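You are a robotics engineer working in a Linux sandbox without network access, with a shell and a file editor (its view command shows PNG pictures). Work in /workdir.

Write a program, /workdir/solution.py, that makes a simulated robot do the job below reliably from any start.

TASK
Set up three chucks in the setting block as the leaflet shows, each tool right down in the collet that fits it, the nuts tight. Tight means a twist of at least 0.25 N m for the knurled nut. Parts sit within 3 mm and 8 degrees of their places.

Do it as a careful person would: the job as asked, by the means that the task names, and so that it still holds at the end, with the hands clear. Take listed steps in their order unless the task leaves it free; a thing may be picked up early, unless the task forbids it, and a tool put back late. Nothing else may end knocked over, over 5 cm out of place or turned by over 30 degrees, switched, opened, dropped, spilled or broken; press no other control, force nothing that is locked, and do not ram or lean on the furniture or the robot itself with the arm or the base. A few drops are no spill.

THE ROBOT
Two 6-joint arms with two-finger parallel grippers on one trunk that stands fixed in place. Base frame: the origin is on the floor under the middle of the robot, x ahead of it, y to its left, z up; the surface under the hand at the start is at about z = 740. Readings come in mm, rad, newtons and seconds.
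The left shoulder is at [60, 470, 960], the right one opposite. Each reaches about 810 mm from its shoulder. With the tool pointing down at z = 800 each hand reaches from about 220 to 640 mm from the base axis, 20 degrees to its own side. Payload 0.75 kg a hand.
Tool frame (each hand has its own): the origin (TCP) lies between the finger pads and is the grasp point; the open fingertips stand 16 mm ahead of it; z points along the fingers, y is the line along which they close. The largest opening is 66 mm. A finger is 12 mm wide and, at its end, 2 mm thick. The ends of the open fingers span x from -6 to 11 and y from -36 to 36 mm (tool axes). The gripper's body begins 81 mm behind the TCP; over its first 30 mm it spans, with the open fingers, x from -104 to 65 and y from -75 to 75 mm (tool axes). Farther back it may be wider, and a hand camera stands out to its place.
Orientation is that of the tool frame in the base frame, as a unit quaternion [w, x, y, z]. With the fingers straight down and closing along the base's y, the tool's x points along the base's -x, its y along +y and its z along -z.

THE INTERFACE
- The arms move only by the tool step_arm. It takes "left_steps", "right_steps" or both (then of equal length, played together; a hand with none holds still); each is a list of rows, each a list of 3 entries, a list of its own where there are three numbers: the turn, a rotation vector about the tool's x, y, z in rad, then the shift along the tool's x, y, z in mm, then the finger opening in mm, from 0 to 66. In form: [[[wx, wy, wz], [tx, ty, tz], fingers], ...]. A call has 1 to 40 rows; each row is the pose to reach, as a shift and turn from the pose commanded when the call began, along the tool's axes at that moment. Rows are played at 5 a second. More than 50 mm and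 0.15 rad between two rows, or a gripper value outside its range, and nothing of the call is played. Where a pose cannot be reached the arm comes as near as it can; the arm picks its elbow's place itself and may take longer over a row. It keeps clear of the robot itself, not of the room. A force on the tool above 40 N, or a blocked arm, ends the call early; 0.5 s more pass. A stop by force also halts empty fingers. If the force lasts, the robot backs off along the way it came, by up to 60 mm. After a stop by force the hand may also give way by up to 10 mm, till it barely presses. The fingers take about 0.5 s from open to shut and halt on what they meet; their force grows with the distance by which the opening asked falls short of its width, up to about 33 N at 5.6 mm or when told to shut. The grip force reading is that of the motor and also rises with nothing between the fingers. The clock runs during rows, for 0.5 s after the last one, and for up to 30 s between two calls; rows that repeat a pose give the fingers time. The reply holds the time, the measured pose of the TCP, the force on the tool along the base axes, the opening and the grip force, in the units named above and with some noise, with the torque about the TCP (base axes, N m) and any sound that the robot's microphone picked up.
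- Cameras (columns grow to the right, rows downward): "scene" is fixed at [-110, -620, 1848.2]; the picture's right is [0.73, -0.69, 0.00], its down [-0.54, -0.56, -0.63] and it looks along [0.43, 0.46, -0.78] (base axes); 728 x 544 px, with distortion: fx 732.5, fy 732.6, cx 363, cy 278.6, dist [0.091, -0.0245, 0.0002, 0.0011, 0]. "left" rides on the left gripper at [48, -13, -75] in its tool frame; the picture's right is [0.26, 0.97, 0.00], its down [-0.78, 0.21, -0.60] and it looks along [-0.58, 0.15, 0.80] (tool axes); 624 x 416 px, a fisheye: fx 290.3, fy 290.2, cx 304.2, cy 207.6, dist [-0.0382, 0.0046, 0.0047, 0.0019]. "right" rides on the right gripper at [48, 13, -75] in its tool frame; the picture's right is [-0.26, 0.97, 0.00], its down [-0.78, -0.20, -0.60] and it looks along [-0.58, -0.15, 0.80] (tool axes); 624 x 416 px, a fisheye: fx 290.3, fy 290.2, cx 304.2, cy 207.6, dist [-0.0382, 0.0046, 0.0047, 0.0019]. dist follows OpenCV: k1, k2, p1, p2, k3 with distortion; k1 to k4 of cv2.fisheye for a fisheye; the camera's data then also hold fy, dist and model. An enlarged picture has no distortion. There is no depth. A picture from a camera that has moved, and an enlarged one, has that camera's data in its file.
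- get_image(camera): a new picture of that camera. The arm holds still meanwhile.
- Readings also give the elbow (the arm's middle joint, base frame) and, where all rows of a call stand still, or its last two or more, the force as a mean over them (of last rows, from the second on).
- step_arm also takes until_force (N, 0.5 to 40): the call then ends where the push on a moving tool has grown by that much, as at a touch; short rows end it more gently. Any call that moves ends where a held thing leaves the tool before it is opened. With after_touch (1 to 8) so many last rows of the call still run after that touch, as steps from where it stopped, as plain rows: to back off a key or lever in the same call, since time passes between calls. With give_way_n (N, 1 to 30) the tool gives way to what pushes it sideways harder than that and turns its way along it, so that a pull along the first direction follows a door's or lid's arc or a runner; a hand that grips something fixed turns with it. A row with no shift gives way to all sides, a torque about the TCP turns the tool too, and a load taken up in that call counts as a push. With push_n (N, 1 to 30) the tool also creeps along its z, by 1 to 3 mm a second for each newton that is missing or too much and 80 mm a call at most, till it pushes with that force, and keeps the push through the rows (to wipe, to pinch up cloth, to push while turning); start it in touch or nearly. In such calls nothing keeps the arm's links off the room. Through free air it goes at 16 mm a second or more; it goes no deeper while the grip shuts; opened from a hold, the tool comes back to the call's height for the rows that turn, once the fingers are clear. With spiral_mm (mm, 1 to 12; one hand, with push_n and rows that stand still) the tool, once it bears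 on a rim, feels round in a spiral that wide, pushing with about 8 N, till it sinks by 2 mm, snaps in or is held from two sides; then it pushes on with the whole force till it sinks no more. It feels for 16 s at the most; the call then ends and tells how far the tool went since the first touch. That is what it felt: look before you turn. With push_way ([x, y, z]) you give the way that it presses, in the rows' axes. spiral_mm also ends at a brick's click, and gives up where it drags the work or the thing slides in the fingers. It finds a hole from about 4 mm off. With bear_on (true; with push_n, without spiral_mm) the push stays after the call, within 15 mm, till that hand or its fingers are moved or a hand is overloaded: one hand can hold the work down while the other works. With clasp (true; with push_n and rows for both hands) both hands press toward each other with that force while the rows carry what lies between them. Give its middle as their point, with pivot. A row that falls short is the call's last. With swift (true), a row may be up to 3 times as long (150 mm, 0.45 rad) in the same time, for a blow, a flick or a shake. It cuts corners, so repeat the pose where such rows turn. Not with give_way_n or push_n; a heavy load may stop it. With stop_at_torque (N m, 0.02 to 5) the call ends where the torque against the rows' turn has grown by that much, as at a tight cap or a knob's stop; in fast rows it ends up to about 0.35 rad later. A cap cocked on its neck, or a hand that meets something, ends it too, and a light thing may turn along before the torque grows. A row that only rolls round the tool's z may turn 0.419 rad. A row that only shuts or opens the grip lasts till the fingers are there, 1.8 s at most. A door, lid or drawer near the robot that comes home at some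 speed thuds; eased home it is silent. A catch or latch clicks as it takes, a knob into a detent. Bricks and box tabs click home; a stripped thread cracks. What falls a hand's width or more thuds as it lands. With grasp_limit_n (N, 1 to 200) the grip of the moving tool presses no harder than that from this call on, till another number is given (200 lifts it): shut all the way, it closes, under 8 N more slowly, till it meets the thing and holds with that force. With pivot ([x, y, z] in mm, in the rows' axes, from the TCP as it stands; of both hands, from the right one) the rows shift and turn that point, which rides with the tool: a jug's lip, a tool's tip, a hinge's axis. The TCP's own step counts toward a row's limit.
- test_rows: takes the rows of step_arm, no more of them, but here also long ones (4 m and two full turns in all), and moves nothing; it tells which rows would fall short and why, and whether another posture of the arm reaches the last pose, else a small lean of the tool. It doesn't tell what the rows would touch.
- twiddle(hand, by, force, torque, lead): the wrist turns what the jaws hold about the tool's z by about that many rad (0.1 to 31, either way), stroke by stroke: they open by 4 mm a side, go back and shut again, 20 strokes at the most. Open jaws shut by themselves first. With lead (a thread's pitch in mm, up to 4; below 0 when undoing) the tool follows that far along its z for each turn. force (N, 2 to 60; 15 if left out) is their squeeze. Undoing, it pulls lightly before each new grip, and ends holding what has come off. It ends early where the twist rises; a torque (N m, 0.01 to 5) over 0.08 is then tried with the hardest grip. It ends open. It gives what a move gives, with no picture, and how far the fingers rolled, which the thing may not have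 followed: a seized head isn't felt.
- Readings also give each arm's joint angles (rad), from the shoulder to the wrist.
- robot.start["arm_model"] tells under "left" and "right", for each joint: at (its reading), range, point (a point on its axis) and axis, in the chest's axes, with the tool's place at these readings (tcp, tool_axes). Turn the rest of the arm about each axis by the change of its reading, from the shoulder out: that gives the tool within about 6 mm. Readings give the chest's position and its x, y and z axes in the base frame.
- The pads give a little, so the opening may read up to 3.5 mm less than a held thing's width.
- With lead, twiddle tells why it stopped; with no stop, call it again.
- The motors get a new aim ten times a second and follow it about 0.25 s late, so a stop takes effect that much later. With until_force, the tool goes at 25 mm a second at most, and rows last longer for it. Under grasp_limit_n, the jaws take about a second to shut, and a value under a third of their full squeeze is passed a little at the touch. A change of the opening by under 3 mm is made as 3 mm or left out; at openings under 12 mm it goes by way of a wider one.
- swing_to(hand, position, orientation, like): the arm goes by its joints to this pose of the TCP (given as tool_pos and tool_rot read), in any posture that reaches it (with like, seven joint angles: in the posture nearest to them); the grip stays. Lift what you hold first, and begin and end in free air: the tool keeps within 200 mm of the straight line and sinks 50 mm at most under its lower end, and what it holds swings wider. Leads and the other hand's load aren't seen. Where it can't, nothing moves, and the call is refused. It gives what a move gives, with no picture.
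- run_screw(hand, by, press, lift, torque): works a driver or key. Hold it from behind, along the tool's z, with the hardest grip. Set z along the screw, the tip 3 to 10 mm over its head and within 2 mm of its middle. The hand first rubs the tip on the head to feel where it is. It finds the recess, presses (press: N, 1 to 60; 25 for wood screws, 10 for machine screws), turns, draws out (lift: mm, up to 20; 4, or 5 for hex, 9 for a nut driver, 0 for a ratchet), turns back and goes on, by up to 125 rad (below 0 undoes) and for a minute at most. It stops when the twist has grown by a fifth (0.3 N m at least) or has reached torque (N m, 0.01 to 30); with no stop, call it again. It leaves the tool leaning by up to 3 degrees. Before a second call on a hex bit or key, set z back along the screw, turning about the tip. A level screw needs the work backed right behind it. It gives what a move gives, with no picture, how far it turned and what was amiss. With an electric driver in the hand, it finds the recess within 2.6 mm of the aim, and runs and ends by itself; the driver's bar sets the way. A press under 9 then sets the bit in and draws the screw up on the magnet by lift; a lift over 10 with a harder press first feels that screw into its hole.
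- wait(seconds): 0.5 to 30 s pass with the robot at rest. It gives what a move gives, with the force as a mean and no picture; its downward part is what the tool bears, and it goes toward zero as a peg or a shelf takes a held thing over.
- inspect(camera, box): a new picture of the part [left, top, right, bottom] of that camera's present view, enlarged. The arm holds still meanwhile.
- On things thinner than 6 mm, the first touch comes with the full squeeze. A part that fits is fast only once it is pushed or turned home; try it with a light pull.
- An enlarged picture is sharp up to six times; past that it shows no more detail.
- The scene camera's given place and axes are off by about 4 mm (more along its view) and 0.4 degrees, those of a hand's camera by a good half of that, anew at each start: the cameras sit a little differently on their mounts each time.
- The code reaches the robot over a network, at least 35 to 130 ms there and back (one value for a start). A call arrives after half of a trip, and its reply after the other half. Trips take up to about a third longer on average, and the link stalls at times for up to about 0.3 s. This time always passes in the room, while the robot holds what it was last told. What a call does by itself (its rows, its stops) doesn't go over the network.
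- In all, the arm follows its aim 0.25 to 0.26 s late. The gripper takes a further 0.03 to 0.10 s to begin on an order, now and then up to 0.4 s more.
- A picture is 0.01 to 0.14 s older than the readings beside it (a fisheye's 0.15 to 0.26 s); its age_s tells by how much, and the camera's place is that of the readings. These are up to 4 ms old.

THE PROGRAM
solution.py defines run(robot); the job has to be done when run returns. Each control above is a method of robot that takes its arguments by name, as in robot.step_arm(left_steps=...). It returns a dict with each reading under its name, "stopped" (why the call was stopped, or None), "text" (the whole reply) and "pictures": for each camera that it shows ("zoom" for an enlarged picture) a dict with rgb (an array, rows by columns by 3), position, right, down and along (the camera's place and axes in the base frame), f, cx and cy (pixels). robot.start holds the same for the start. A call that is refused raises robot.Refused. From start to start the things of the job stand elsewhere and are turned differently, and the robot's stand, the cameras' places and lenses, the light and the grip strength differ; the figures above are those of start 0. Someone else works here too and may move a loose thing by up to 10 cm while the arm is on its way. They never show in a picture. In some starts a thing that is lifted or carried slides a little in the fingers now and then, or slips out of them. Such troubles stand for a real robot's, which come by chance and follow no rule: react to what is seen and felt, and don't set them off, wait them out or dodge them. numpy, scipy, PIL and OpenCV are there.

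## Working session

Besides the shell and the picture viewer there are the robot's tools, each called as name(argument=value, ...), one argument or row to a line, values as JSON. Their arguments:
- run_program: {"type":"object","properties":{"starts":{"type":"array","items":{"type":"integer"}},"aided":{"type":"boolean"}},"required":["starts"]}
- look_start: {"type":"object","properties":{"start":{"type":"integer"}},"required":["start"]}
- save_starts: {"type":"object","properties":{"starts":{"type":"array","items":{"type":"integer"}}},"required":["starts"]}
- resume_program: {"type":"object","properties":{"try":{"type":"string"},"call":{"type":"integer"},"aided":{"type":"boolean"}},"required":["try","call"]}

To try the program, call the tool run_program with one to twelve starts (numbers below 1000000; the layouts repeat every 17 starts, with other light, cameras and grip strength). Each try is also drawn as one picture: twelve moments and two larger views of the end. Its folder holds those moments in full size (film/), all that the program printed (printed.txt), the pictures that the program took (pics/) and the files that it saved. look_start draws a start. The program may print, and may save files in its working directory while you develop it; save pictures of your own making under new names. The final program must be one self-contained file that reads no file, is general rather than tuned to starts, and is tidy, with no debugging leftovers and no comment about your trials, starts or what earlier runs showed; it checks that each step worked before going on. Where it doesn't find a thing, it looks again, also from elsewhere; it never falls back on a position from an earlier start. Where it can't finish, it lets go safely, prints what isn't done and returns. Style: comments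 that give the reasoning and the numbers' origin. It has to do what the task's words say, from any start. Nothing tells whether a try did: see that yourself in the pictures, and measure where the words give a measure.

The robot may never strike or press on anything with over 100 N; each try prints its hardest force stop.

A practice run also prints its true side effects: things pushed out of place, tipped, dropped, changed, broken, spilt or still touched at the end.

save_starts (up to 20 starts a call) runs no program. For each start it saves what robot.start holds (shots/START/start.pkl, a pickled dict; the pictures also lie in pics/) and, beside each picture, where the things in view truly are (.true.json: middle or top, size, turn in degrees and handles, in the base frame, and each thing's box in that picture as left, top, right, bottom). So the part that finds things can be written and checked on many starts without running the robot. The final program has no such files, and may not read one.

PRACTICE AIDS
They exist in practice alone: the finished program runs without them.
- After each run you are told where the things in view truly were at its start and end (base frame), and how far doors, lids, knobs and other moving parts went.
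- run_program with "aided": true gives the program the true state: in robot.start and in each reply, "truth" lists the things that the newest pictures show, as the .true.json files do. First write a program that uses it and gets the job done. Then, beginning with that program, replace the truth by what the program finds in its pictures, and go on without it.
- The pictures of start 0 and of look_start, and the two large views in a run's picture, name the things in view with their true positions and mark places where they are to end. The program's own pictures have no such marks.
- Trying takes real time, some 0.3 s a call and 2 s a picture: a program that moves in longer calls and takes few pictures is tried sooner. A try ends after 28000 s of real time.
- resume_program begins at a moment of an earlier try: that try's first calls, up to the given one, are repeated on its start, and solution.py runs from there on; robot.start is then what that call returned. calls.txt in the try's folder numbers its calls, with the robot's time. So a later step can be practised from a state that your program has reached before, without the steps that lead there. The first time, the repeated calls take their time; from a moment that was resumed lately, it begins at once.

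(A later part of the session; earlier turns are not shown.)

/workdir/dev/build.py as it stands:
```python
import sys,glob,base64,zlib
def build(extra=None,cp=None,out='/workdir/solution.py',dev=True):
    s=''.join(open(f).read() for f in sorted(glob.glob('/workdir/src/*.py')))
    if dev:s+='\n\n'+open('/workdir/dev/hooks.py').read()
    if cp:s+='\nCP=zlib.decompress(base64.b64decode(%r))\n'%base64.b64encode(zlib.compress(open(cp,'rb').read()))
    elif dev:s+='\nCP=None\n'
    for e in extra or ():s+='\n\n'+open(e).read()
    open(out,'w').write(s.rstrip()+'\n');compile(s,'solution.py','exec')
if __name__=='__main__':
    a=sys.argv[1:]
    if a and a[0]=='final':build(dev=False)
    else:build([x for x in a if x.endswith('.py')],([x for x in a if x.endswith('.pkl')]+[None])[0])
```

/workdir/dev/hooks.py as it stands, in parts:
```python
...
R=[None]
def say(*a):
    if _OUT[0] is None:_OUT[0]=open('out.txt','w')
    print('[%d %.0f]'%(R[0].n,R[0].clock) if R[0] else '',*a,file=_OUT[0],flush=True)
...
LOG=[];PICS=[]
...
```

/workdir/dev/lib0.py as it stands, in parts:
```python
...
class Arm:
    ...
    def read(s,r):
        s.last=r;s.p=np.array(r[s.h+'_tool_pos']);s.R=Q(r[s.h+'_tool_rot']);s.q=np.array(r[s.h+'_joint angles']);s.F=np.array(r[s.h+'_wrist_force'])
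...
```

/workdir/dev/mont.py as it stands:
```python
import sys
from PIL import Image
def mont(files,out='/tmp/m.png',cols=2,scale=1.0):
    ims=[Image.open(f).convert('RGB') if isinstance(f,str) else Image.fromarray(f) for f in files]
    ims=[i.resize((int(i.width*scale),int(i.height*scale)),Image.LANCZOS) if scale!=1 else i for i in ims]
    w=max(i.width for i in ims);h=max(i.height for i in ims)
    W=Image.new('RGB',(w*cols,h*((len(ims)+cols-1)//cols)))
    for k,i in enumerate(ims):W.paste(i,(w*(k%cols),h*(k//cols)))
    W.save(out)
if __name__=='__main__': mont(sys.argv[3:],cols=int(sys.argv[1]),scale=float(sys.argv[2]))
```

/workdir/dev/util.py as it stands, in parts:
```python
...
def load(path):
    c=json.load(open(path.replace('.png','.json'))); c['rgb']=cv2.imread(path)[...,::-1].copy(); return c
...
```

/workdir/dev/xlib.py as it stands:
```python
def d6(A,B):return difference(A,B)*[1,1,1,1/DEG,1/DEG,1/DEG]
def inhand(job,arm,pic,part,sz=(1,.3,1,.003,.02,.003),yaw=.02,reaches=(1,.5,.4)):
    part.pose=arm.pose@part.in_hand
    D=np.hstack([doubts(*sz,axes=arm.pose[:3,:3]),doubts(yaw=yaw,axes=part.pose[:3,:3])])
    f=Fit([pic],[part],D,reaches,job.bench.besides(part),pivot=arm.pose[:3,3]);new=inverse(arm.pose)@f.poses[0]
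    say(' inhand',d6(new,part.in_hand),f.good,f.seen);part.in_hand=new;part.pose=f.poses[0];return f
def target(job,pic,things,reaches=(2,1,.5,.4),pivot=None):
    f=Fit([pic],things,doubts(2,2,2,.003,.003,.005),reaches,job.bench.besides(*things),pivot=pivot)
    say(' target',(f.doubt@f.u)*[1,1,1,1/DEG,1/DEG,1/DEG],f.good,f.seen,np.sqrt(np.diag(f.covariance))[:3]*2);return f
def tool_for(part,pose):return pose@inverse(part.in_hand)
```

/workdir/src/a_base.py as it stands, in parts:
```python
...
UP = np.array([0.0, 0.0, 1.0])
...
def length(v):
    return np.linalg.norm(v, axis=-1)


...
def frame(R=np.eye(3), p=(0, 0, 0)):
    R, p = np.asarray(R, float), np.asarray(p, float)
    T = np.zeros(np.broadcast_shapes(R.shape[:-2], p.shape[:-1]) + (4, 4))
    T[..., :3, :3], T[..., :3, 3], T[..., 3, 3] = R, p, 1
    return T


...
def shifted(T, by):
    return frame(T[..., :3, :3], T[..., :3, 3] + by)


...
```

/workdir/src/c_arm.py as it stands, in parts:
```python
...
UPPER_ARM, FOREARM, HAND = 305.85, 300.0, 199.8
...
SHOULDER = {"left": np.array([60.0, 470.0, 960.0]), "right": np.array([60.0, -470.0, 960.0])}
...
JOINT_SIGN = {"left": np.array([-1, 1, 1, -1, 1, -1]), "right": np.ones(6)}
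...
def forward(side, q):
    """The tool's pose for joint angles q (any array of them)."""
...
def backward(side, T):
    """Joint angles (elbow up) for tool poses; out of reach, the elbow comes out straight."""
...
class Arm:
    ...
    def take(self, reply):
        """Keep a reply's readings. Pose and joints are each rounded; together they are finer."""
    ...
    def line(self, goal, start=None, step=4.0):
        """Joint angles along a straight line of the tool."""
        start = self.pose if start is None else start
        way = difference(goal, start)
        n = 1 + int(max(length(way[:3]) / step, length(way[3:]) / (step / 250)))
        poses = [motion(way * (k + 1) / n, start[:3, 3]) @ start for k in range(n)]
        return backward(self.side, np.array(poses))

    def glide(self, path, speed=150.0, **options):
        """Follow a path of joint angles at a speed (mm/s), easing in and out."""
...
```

View /tmp/m.png

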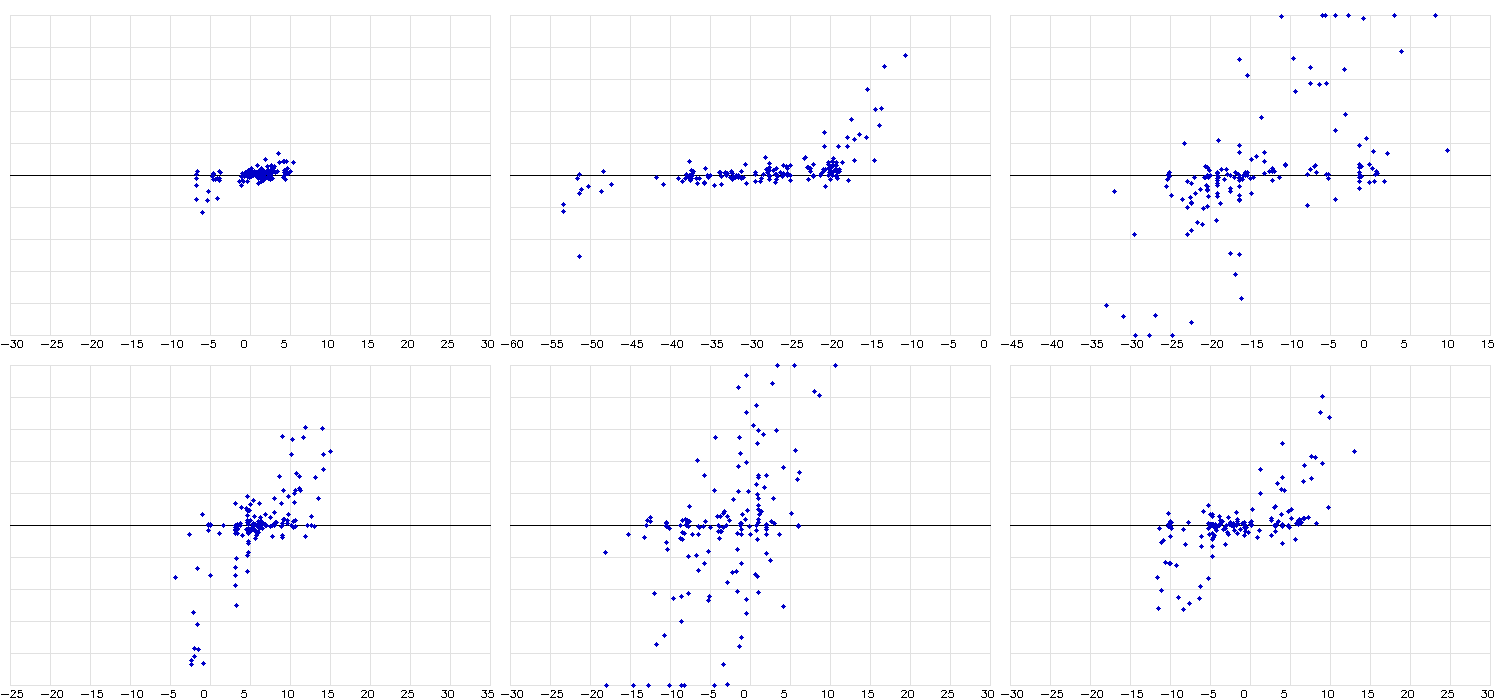

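```bash
cd /workdir && cat > /tmp/t2.py <<'E'
import sys;sys.path.insert(0,'dev')
from S import *
L=pickle.load(open('runs/018_start19/log.pkl','rb'))['log'];np.set_printoptions(precision=1,formatter={'float':'{:5.1f}'.format})
print(L[5]['read'])
for i in list(range(1,14))+list(range(57,70)):
    l=L[i];p=L[i-1];print(l['tag'][:2],'daim',(l['aim']-p['aim'])*1e3,'mv',(l['read']-l['r0'])*1e3,'lag',(l['read']-l['aim'])[1:5]*1e3,'%.2f'%(l['t']-p['t']))
E
python3 /tmp/t2.py; grep -c . runs/018_start19/calls.txt; cat runs/018_start19/printed.txt | head
```

```text
[ -0.8   1.0   0.8   0.3   1.1  -1.0]
do daim [  0.0  37.6  24.8  13.6 -27.3 -22.8] mv [  0.2   0.8  21.9   9.3 -30.9 -14.7] lag [ 17.9   5.5 -10.3   3.8] 1.20
fi daim [ -2.4  -9.7   1.1  -5.6   2.4   3.7] mv [ -0.0   0.7  -1.5  -0.3   8.6   0.8] lag [ 28.3   2.9  -5.0  10.1] 1.00
fi daim [ -0.8   0.7 -10.4  -0.3   1.5   1.5] mv [  0.0  -0.0   0.1   0.9  -6.0  -0.6] lag [ 27.5  13.3  -3.9   2.5] 1.10
fi daim [  0.6  -0.0   8.9   0.9   1.1  -1.6] mv [  0.1   0.5   2.8  -1.1   3.7  -0.7] lag [ 28.0   7.1  -5.9   5.1] 1.00
fi daim [ -0.4   0.5  -9.2  -0.5  -3.4   1.9] mv [  0.2  -0.3   7.2   0.1  -4.5   0.2] lag [ 27.3  23.5  -5.4   4.1] 1.00
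fi daim [ -0.4  -3.3   7.2   1.0  -2.6  -1.2] mv [  0.1   0.6  -1.5   0.2  -1.9  -0.1] lag [ 31.2  14.8  -6.2   4.8] 1.10
fi daim [  0.5   0.8  -1.5  -1.4   3.2  -1.2] mv [  0.2  -0.6   1.4   0.6  -4.2  -1.4] lag [ 29.8  17.7  -4.1  -2.6] 1.00
fi daim [ -1.2  -5.5   5.5   1.3  -4.0   0.6] mv [ -0.4  -0.1   0.4   1.5   2.1  -0.3] lag [ 35.3  12.6  -3.9   3.5] 1.10
fi daim [ -0.0   2.3  -3.8   0.9   2.2  -0.8] mv [ -0.3   0.1  -1.3  -1.0   5.4   0.5] lag [ 33.1  15.1  -5.8   6.8] 1.00
fi daim [  0.4   3.8  -1.3  -0.9  -1.7   1.6] mv [  0.1   0.2  -1.6   0.9  -0.4   0.0] lag [ 29.5  14.8  -4.0   8.0] 1.00
fi daim [ -0.3   1.9  -1.6   0.8   0.4  -0.7] mv [ -0.0  -0.1  -0.4   0.0  -0.1   0.1] lag [ 27.4  16.0  -4.8   7.6] 1.10
fi daim [ -0.0  -0.1  -0.4   0.0   0.4  -0.0] mv [  0.0   0.3  -0.7   0.0  -0.6  -0.1] lag [ 27.8  15.6  -4.8   6.6] 1.00
fi daim [ -0.1  -0.6  -0.5   0.0   1.0   0.1] mv [ -0.4   0.0  -7.7  -0.2   3.1  -0.2] lag [ 28.4   8.4  -5.0   8.8] 1.00
do daim [ -0.0  38.2  22.0   4.3 -26.6 -23.3] mv [ -0.1   1.4  15.4  -2.1 -27.8 -14.5] lag [ 19.6   7.6  -7.7   2.8] 1.20
fi daim [  1.3 -16.1  -0.1   2.9   2.3   7.2] mv [ -0.0  -0.5  -1.9  -0.1   9.3   2.0] lag [ 35.2   5.8 -10.7   9.8] 1.10
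fi daim [ -0.0   7.1 -10.9  -0.1   2.3   2.0] mv [ -0.0   1.1  -6.2   0.3   1.1   3.5] lag [ 29.2  10.6 -10.4   8.7] 1.00
fi daim [ -0.0   3.9   3.9   0.3   1.1  -0.5] mv [  0.1   0.1   0.1   2.2  -2.0   0.4] lag [ 25.4   6.8  -8.5   5.7] 1.20
fi daim [  0.1  -0.7   1.3  -0.5  -0.2  -1.6] mv [  0.0   0.2   0.0  -0.0  -0.1  -0.0] lag [ 26.3   5.5  -8.1   5.8] 1.00
fi daim [  0.0  -0.6   0.0   0.0   0.1  -0.0] mv [  0.3  -0.5   5.7   0.8  -2.4   0.6] lag [ 26.4  11.2  -7.3   3.3] 1.10
fi daim [  0.3  -4.6  -2.0  -1.2  -1.9   0.6] mv [ -0.1  -0.2   0.8   1.4  -4.7  -0.9] lag [ 30.8  14.0  -4.8   0.5] 1.00
fi daim [ -0.1  -4.2   8.1  -0.1   0.0  -0.9] mv [ -0.4  -0.0  14.8   1.8  -5.5  -2.0] lag [ 34.9  20.7  -2.9  -5.1] 1.10
fi daim [ -0.4  -5.9   3.3   2.1  -6.1  -2.0] mv [  0.3  -0.6  -0.9  -0.4  -2.4   0.0] lag [ 40.3  16.6  -5.4  -1.4] 1.00
fi daim [  0.3  -1.4  -0.9  -0.7  -1.8   0.0] mv [  0.1  -0.2  -4.9   0.3   7.0  -0.0] lag [ 41.5  12.5  -4.4   7.4] 1.00
fi daim [ -0.3   4.8  -4.9   0.3   4.1  -0.0] mv [ -0.2  -0.2  -0.0  -1.9  -8.7  -0.5] lag [ 36.5  17.4  -6.6  -5.4] 1.10
fi daim [ -0.1  -2.0   6.9   0.9  -5.9   0.5] mv [  0.0  -0.4   0.7   0.4   3.9   0.3] lag [ 38.1  11.2  -7.1   4.4] 1.00
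fi daim [  0.3  -0.8  -6.2  -0.7   4.0  -0.7] mv [  0.3  -0.2  -1.1   0.1  -4.7  -1.3] lag [ 38.7  16.4  -6.2  -4.2] 1.00
187
```

```bash
cd /workdir && cat > /tmp/t2.py <<'E'
import sys;sys.path.insert(0,'dev')
from S import *
L=[l for r in('017','018') for l in pickle.load(open('runs/%s_start19/log.pkl'%r,'rb'))['log']]
A=np.array([l['aim'] for l in L]);Rd=np.array([l['read'] for l in L]);R0=np.array([l['r0'] for l in L]);T=forward('left',A)
fix=np.array([l['tag'] in('fix','wait') for l in L])
def rp(T,s):return frame(T[:,:3,:3],np.round(T[:,:3,3]/s)*s)
def rq(T,s):return frame(Rotation.from_quat(np.round(Rotation.from_matrix(T[:,:3,:3]).as_quat()/s)*s).as_matrix(),T[:,:3,3])
def rv(T,s):return frame(Rotation.from_rotvec(np.round(Rotation.from_matrix(T[:,:3,:3]).as_rotvec()/s)*s).as_matrix(),T[:,:3,3])
for nm,U in(('p1',rp(T,1)),('p.5',rp(T,.5)),('p2',rp(T,2)),('q.001',rq(T,.001)),('q.01',rq(T,.01)),('v.01',rv(T,.01))):
    E=backward('left',U)-A;o=[]
    for j in range(6):
        X=np.c_[np.ones(len(A)),(A-R0)[:,j],E[:,j]][fix];y=(Rd-R0)[fix,j];c=np.linalg.lstsq(X,y,rcond=None)[0];r=y-X@c
        o.append('%.2f(%.1f)'%(c[2],c[2]/np.sqrt(np.linalg.inv(X.T@X)[2,2])/r.std()))
    print(nm,*o)
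res=[]
for j in range(6):
    X=np.c_[np.ones(len(A)),(A-R0)[:,j]][fix];y=(Rd-R0)[fix,j];res.append(y-X@np.linalg.lstsq(X,y,rcond=None)[0])
print(np.corrcoef(res));print(np.std(res,1)*1e3)
da=np.abs(np.diff(A,axis=0)).max(1)*1e3;mv=np.abs(Rd-R0)[1:,[2,4]].max(1)*1e3
for a,b in((0,1e-6),(1e-6,.1),(.1,.5),(.5,1),(1,2),(2,4)):print(a,b,np.sort(mv[(da>=a)&(da<b)&fix[1:]]).round(1))
E
python3 /tmp/t2.py
```

```text
p1 -0.08(-1.3) -0.02(-0.5) -0.16(-2.2) 0.29(0.7) 0.13(0.7) -0.09(-0.7)
p.5 0.17(1.6) -0.12(-1.3) 0.15(0.9) 0.20(0.2) 0.27(0.7) 0.34(1.3)
p2 -0.01(-0.5) 0.04(1.7) 0.07(1.6) 0.29(1.2) -0.07(-0.8) 0.04(0.5)
q.001 0.10(0.7) -0.10(-0.8) -0.15(-0.7) -0.06(-0.3) 0.05(0.2) 0.17(1.2)
q.01 0.01(0.8) -0.00(-0.3) -0.02(-1.1) 0.05(3.2) 0.01(0.4) 0.01(0.9)
v.01 0.08(2.4) -0.03(-1.1) 0.02(0.3) 0.04(1.1) 0.13(2.1) -0.02(-0.7)
[[ 1.   -0.31  0.04 -0.37 -0.14  0.01]
 [-0.31  1.   -0.34  0.07  0.39  0.06]
 [ 0.04 -0.34  1.    0.14 -0.71 -0.35]
 [-0.37  0.07  0.14  1.   -0.12 -0.28]
 [-0.14  0.39 -0.71 -0.12  1.    0.3 ]
 [ 0.01  0.06 -0.35 -0.28  0.3   1.  ]]
[0.33 1.02 3.59 1.73 3.91 1.44]
0 1e-06 [0.1 0.1 0.1 0.2 0.2 0.2 0.2 0.2 0.2 0.2 0.2 0.2 0.3 0.3 0.3 0.4 0.4 0.5 0.5 0.6 0.7 0.7 0.8 1.2 1.3 1.3 1.4 1.5 1.5 1.5 2.8]
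1e-06 0.1 []
0.1 0.5 [0.  0.  0.3 0.3 0.3 0.3 0.3 0.6 0.7 0.7 0.8 0.8 1.1 1.3 1.9 3.1]
0.5 1 [0.  0.  0.  0.1 0.2 0.2 0.7 0.9 1.5 2.9 5.7 7.7]
1 2 [ 0.   0.1  0.1  0.4  0.4  0.4  0.4  0.6  0.9  1.1  1.2  1.2  1.6  1.7  3.1  3.5  5.4  7.   7.7 17.4]
2 4 [0.2 0.6 1.  1.2 1.6 1.7 1.8 2.  3.6 3.6 4.2 4.2 5.4 5.7 5.9 7.3 9.9]
```

```bash
cd /workdir && cat > dev/x6.py <<'E'
def sw(arm,aim):
    T=forward(arm.side,aim);x,y,z,w=Rotation.from_matrix(T[:3,:3]).as_quat();r0=arm.read.copy()
    arm.take(arm.robot.swing_to(hand=arm.side,position=T[:3,3].tolist(),orientation=[w,x,y,z],like=np.insert(aim*JOINT_SIGN[arm.side],2,0.).tolist()));arm.aim=aim
    LOG.append(dict(n=R[0].n,t=R[0].clock,aim=aim.copy(),read=arm.read.copy(),r0=r0,tag='fix'))
def main(job):
    B=job.bench;arm=job.arms[1];part=arm.held;rng=np.random.default_rng(0)
    arm.glide(arm.line(tool_for(part,shifted(job.mouth,25*UP))),speed=80);say(arm.reply['text'][:300])
    a0=arm.aim.copy();amp=np.array([8,24,20,10,12,10])*1e-3;per=np.array([14,18,22,16,20,12])
    for k in range(70):
        sw(arm,a0+amp*np.arcsin(np.sin(2*np.pi*k/per))*2/np.pi)
    say(arm.reply['text'])
E
python3 dev/build.py dev/xlib.py dev/x6.py runs/016_start19/cp_hover.pkl
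cat > dev/hyst.py <<'E'
import sys;sys.path.insert(0,'dev')
from S import *
L=[l for l in pickle.load(open(sys.argv[1]+'/log.pkl','rb'))['log'] if l['tag']=='fix']
im=np.full((640,1440,3),255,np.uint8);A=np.array([l['aim'] for l in L])*1e3;Q=np.array([l['read'] for l in L])*1e3;m=A.mean(0)
for j in range(6):
    cx,cy=240+480*(j%3),160+320*(j//3);x=A[:,j]-m[j];y=Q[:,j]-A[:,j];s=220/np.abs(x).max();c=round(np.median(y)/5)*5
    for g in range(-20,21,5):cv2.line(im,(cx-230,cy-g*7),(cx+230,cy-g*7),(225,225,225));cv2.putText(im,str(g+c),(cx-238,cy-g*7),0,.35,(0,0,0))
    cv2.polylines(im,[np.int32(np.c_[cx+x*s,cy-(y-c)*7])],False,(200,0,0),1,cv2.LINE_AA)
cv2.imwrite('/tmp/m.png',im);print(np.diff([l['t'] for l in L]).mean())
E
```

```text
(no output)
```

resume_program(
  try="016_start19",
  call=75,
)

```text
start 19: the program ran to its end; ended at 221 s after 71 calls; force stops 0; side effects: chuck is still touched; picture: runs/019_start19/film.png
truly, at the start (base frame, mm): chuck body middle [602.0, 44.0, 773.0], turned 144.0 degrees; small collet middle [458.0, 105.0, 760.0], turned 34.0 degrees; edge finder middle [543.0, -200.0, 790.0], turned -70.0 degrees; chuck body middle [597.0, 272.0, 773.0], turned -84.0 degrees; medium collet middle [330.0, 215.0, 760.0], turned 8.0 degrees; reamer middle [492.0, -220.0, 794.0], turned -70.0 degrees; chuck body middle [481.0, 266.0, 773.0], turned 107.0 degrees; large collet middle [436.0, 5.0, 760.0], turned -156.0 degrees; test bar middle [595.0, -181.0, 788.0], turned -70.0 degrees; knurled nut middle [325.0, 24.0, 752.0], turned -61.0 degrees; knurled nut middle [385.0, -61.0, 752.0], turned -94.0 degrees; knurled nut middle [373.0, -149.0, 752.0], turned 47.0 degrees; locking pin middle [400.0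, 366.0, 764.0], turned -90.0 degrees; pin rest middle [400.0, 355.0, 752.0], turned -90.0 degrees; chuck block middle [525.0, 182.0, 755.0], turned -90.0 degrees; tool block middle [543.0, -200.0, 757.0], turned -70.0 degrees
truly, at the end (base frame, mm): chuck body middle [602.0, 44.0, 773.0], turned 144.0 degrees; small collet middle [458.0, 105.0, 760.0], turned 34.0 degrees; edge finder middle [543.0, -200.0, 790.0], turned -70.0 degrees; chuck body middle [540.0, 68.0, 849.0], turned -90.0 degrees; medium collet middle [330.0, 215.0, 760.0], turned 8.0 degrees; reamer middle [492.0, -220.0, 794.0], turned -70.0 degrees; chuck body middle [481.0, 266.0, 773.0], turned 107.0 degrees; large collet middle [436.0, 5.0, 760.0], turned -156.0 degrees; test bar middle [595.0, -181.0, 788.0], turned -70.0 degrees; knurled nut middle [325.0, 24.0, 752.0], turned -61.0 degrees; knurled nut middle [385.0, -61.0, 752.0], turned -94.0 degrees; knurled nut middle [373.0, -149.0, 752.0], turned 47.0 degrees; chuck block middle [525.0, 182.0, 755.0], turned -90.0 degrees; leaflet middle [799.0, -24.0, 873.0], turned -85.0 degrees; tool block middle [543.0, -200.0, 757.0], turned -70.0 degrees; locking pin middle [400.0, 366.0, 764.0], turned -90.0 degrees
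```

```bash
cd /workdir && cat runs/019_start19/out.txt | cut -c1-600; python3 dev/hyst.py runs/019_start19
```

```text
[76 162] clock: 161.8
left_tool_pos: [541.1, 71.6, 856.2]
left_tool_rot: [0.198, -0.047, 0.979, 0.013]
left_wrist_force: [1.5, -1.4, -5.7]
left_ft_torque: [0.0, -0.02, 0.03]
left_finger_gap: 41.6
left_finger_force: 26.7
left_joint angles: [0.789, 0.941, 0.0, 0.791, -0.337, 1.175, 0.977]
left_elbow: [256.0, 2
[146 221] clock: 220.9
left_tool_pos: [542.7, 74.0, 869.2]
left_tool_rot: [0.203, -0.049, 0.978, 0.011]
left_wrist_force: [-0.6, 0.4, -5.2]
left_ft_torque: [0.03, -0.03, -0.03]
left_finger_gap: 41.6
left_finger_force: 26.8
left_joint angles: [0.787, 0.916, 0.0, 0.799, -0.342, 1.182, 0.977]
left_elbow: [254.1, 276.0, 1095.0]
right_tool_pos: [127.7, -232.8, 1082.3]
right_tool_rot: [0.007, -0.476, 0.88, 0.009]
right_wrist_force: [0.0, -0.3, -0.4]
right_ft_torque: [-0.01, 0.01, -0.02]
right_finger_gap: 66.0
right_finger_force: 0.2
right_joint angles: [1.292, -0.384, 0.0, 1.881, 0.003, 1.621, 0.298]
right_elbow: [44.0, -524.9, 1259.9]
chest position: [0.1, -0.1, 960.1]
chest axes: [[1.0, 0.0, -0.0001], [0.0, 1.0, 0.0], [0.0001, 0.0, 1.0]]
[146 221] real 51.822622299194336
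0.8449275362318842
```

View /tmp/m.png

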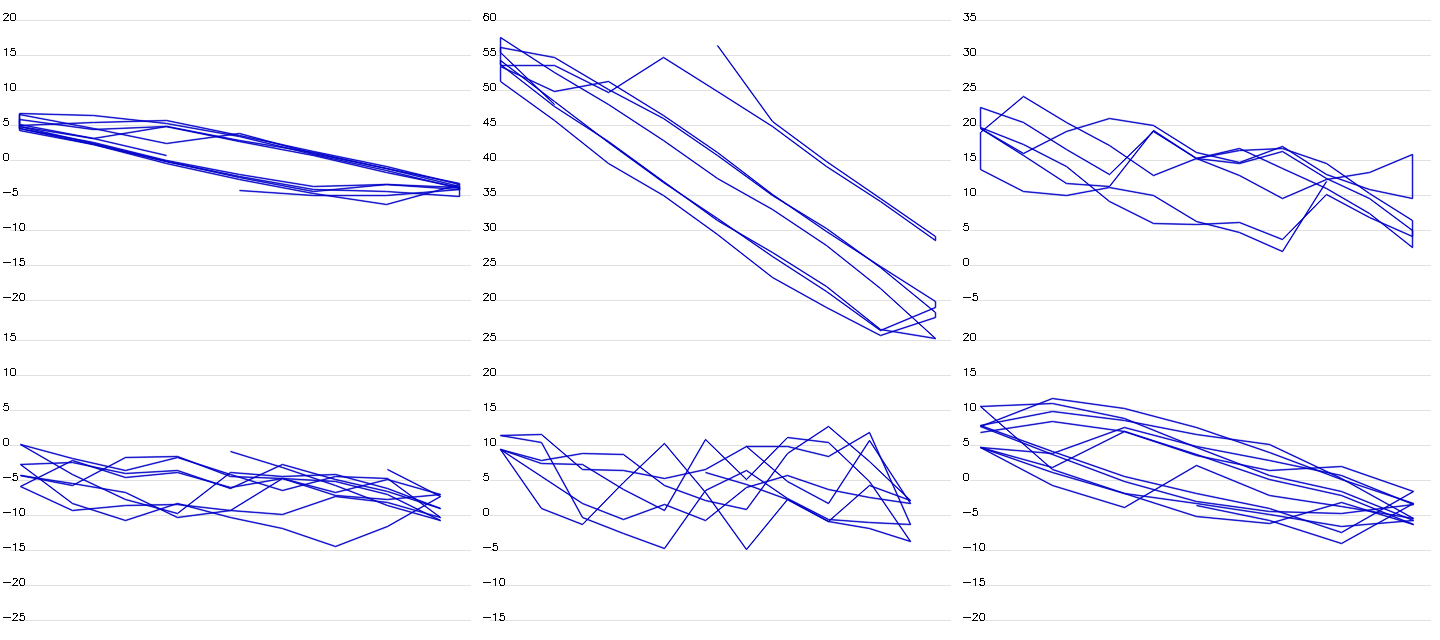

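```bash
cd /workdir && cat > /tmp/t2.py <<'E'
import sys;sys.path.insert(0,'dev')
from S import *
L=[l for r in('017','018','019') for l in pickle.load(open('runs/%s_start19/log.pkl'%r,'rb'))['log'] if l['tag']!='wait']
A=np.array([l['aim'] for l in L]);Rd=np.array([l['read'] for l in L]);R0=np.array([l['r0'] for l in L]);T=forward('left',A);n=len(A);print(n)
rv=Rotation.from_matrix(T[:,:3,:3]).as_quat();rv*=np.sign(rv[:,1:2]);W=T[:,:3,3]-HAND*T[:,:3,2]
def scan(nm,x,y,ss):
    y=y-y.mean();p=np.array([abs((y*np.exp(2j*np.pi*x/s)).sum())**2/(y**2).sum() for s in ss]);return '%s %.4g:%.0f'%(nm,ss[p.argmax()],p.max())
for j in(2,3,4,5):
    y=(Rd-A)[:,j];d=np.clip((Rd-R0)[:,j]/3e-3,-1,1);y=y-np.polyval(np.polyfit(d,y,1),d)
    f=lambda a,b:1/np.linspace(1/b,1/a,3000)
    print(j,'%.1f'%(y.std()*1e3),*[scan('a%d'%k,A[:,k]*1e3,y,f(2,25)) for k in range(6)],'|',scan('readclump',Rd[:,j]*1e3,np.r_[np.ones(n)]+0*y+1e-9*y,f(2,25)) if 0 else '',scan('r',Rd[:,j]*1e3,y,f(2,25)))
    print('   ',*[scan('xyz'[k],T[:,k,3],y,f(.4,5)) for k in range(3)],*[scan('q%d'%k,rv[:,k]*1e3,y,f(.8,12)) for k in range(4)],scan('reach',length(W-SHOULDER['left']),y,f(.2,4)))
    ss=f(2,25);p=np.array([abs(np.exp(2j*np.pi*Rd[:,j]*1e3/s).sum())**2/n for s in ss]);print('    clump',ss[p.argmax()],p.max())
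E
python3 /tmp/t2.py
```

```text
267
2 7.1 a0 3.964:12 a1 2.411:11 a2 16.56:10 a3 5.843:8 a4 21.82:18 a5 2:10 |  r 17.4:13
    x 3.182:9 y 0.919:10 z 2.625:13 q0 1.45:5 q1 0.9105:7 q2 2.173:14 q3 0.9196:9 reach 1.956:11
    clump 7.019473832038198 10.33847487716296
3 2.8 a0 20.45:9 a1 5.008:12 a2 7.53:6 a3 18.32:10 a4 2.096:8 a5 4.641:11 |  r 15.76:9
    x 2.518:7 y 0.4555:5 z 1.497:7 q0 5.635:6 q1 2.552:8 q2 0.9293:8 q3 11.02:7 reach 0.6654:7
    clump 25.0 62.385459455812445
4 5.0 a0 3.981:9 a1 4.925:14 a2 19.47:12 a3 4.421:7 a4 2.86:9 a5 2.74:12 |  r 13.23:7
    x 0.843:7 y 1.794:8 z 0.9025:8 q0 1.177:6 q1 2.505:6 q2 2.18:10 q3 2.471:6 reach 1.74:12
    clump 7.019473832038198 9.963615868485272
5 4.1 a0 5.407:5 a1 9.264:10 a2 22.97:11 a3 16.64:14 a4 23.06:9 a5 19.53:11 |  r 18.48:9
    x 0.5516:7 y 0.5351:7 z 4.25:6 q0 12:9 q1 1.222:4 q2 7.738:11 q3 0.9721:7 reach 2.025:11
    clump 24.529690822836578 43.99584763557995
```

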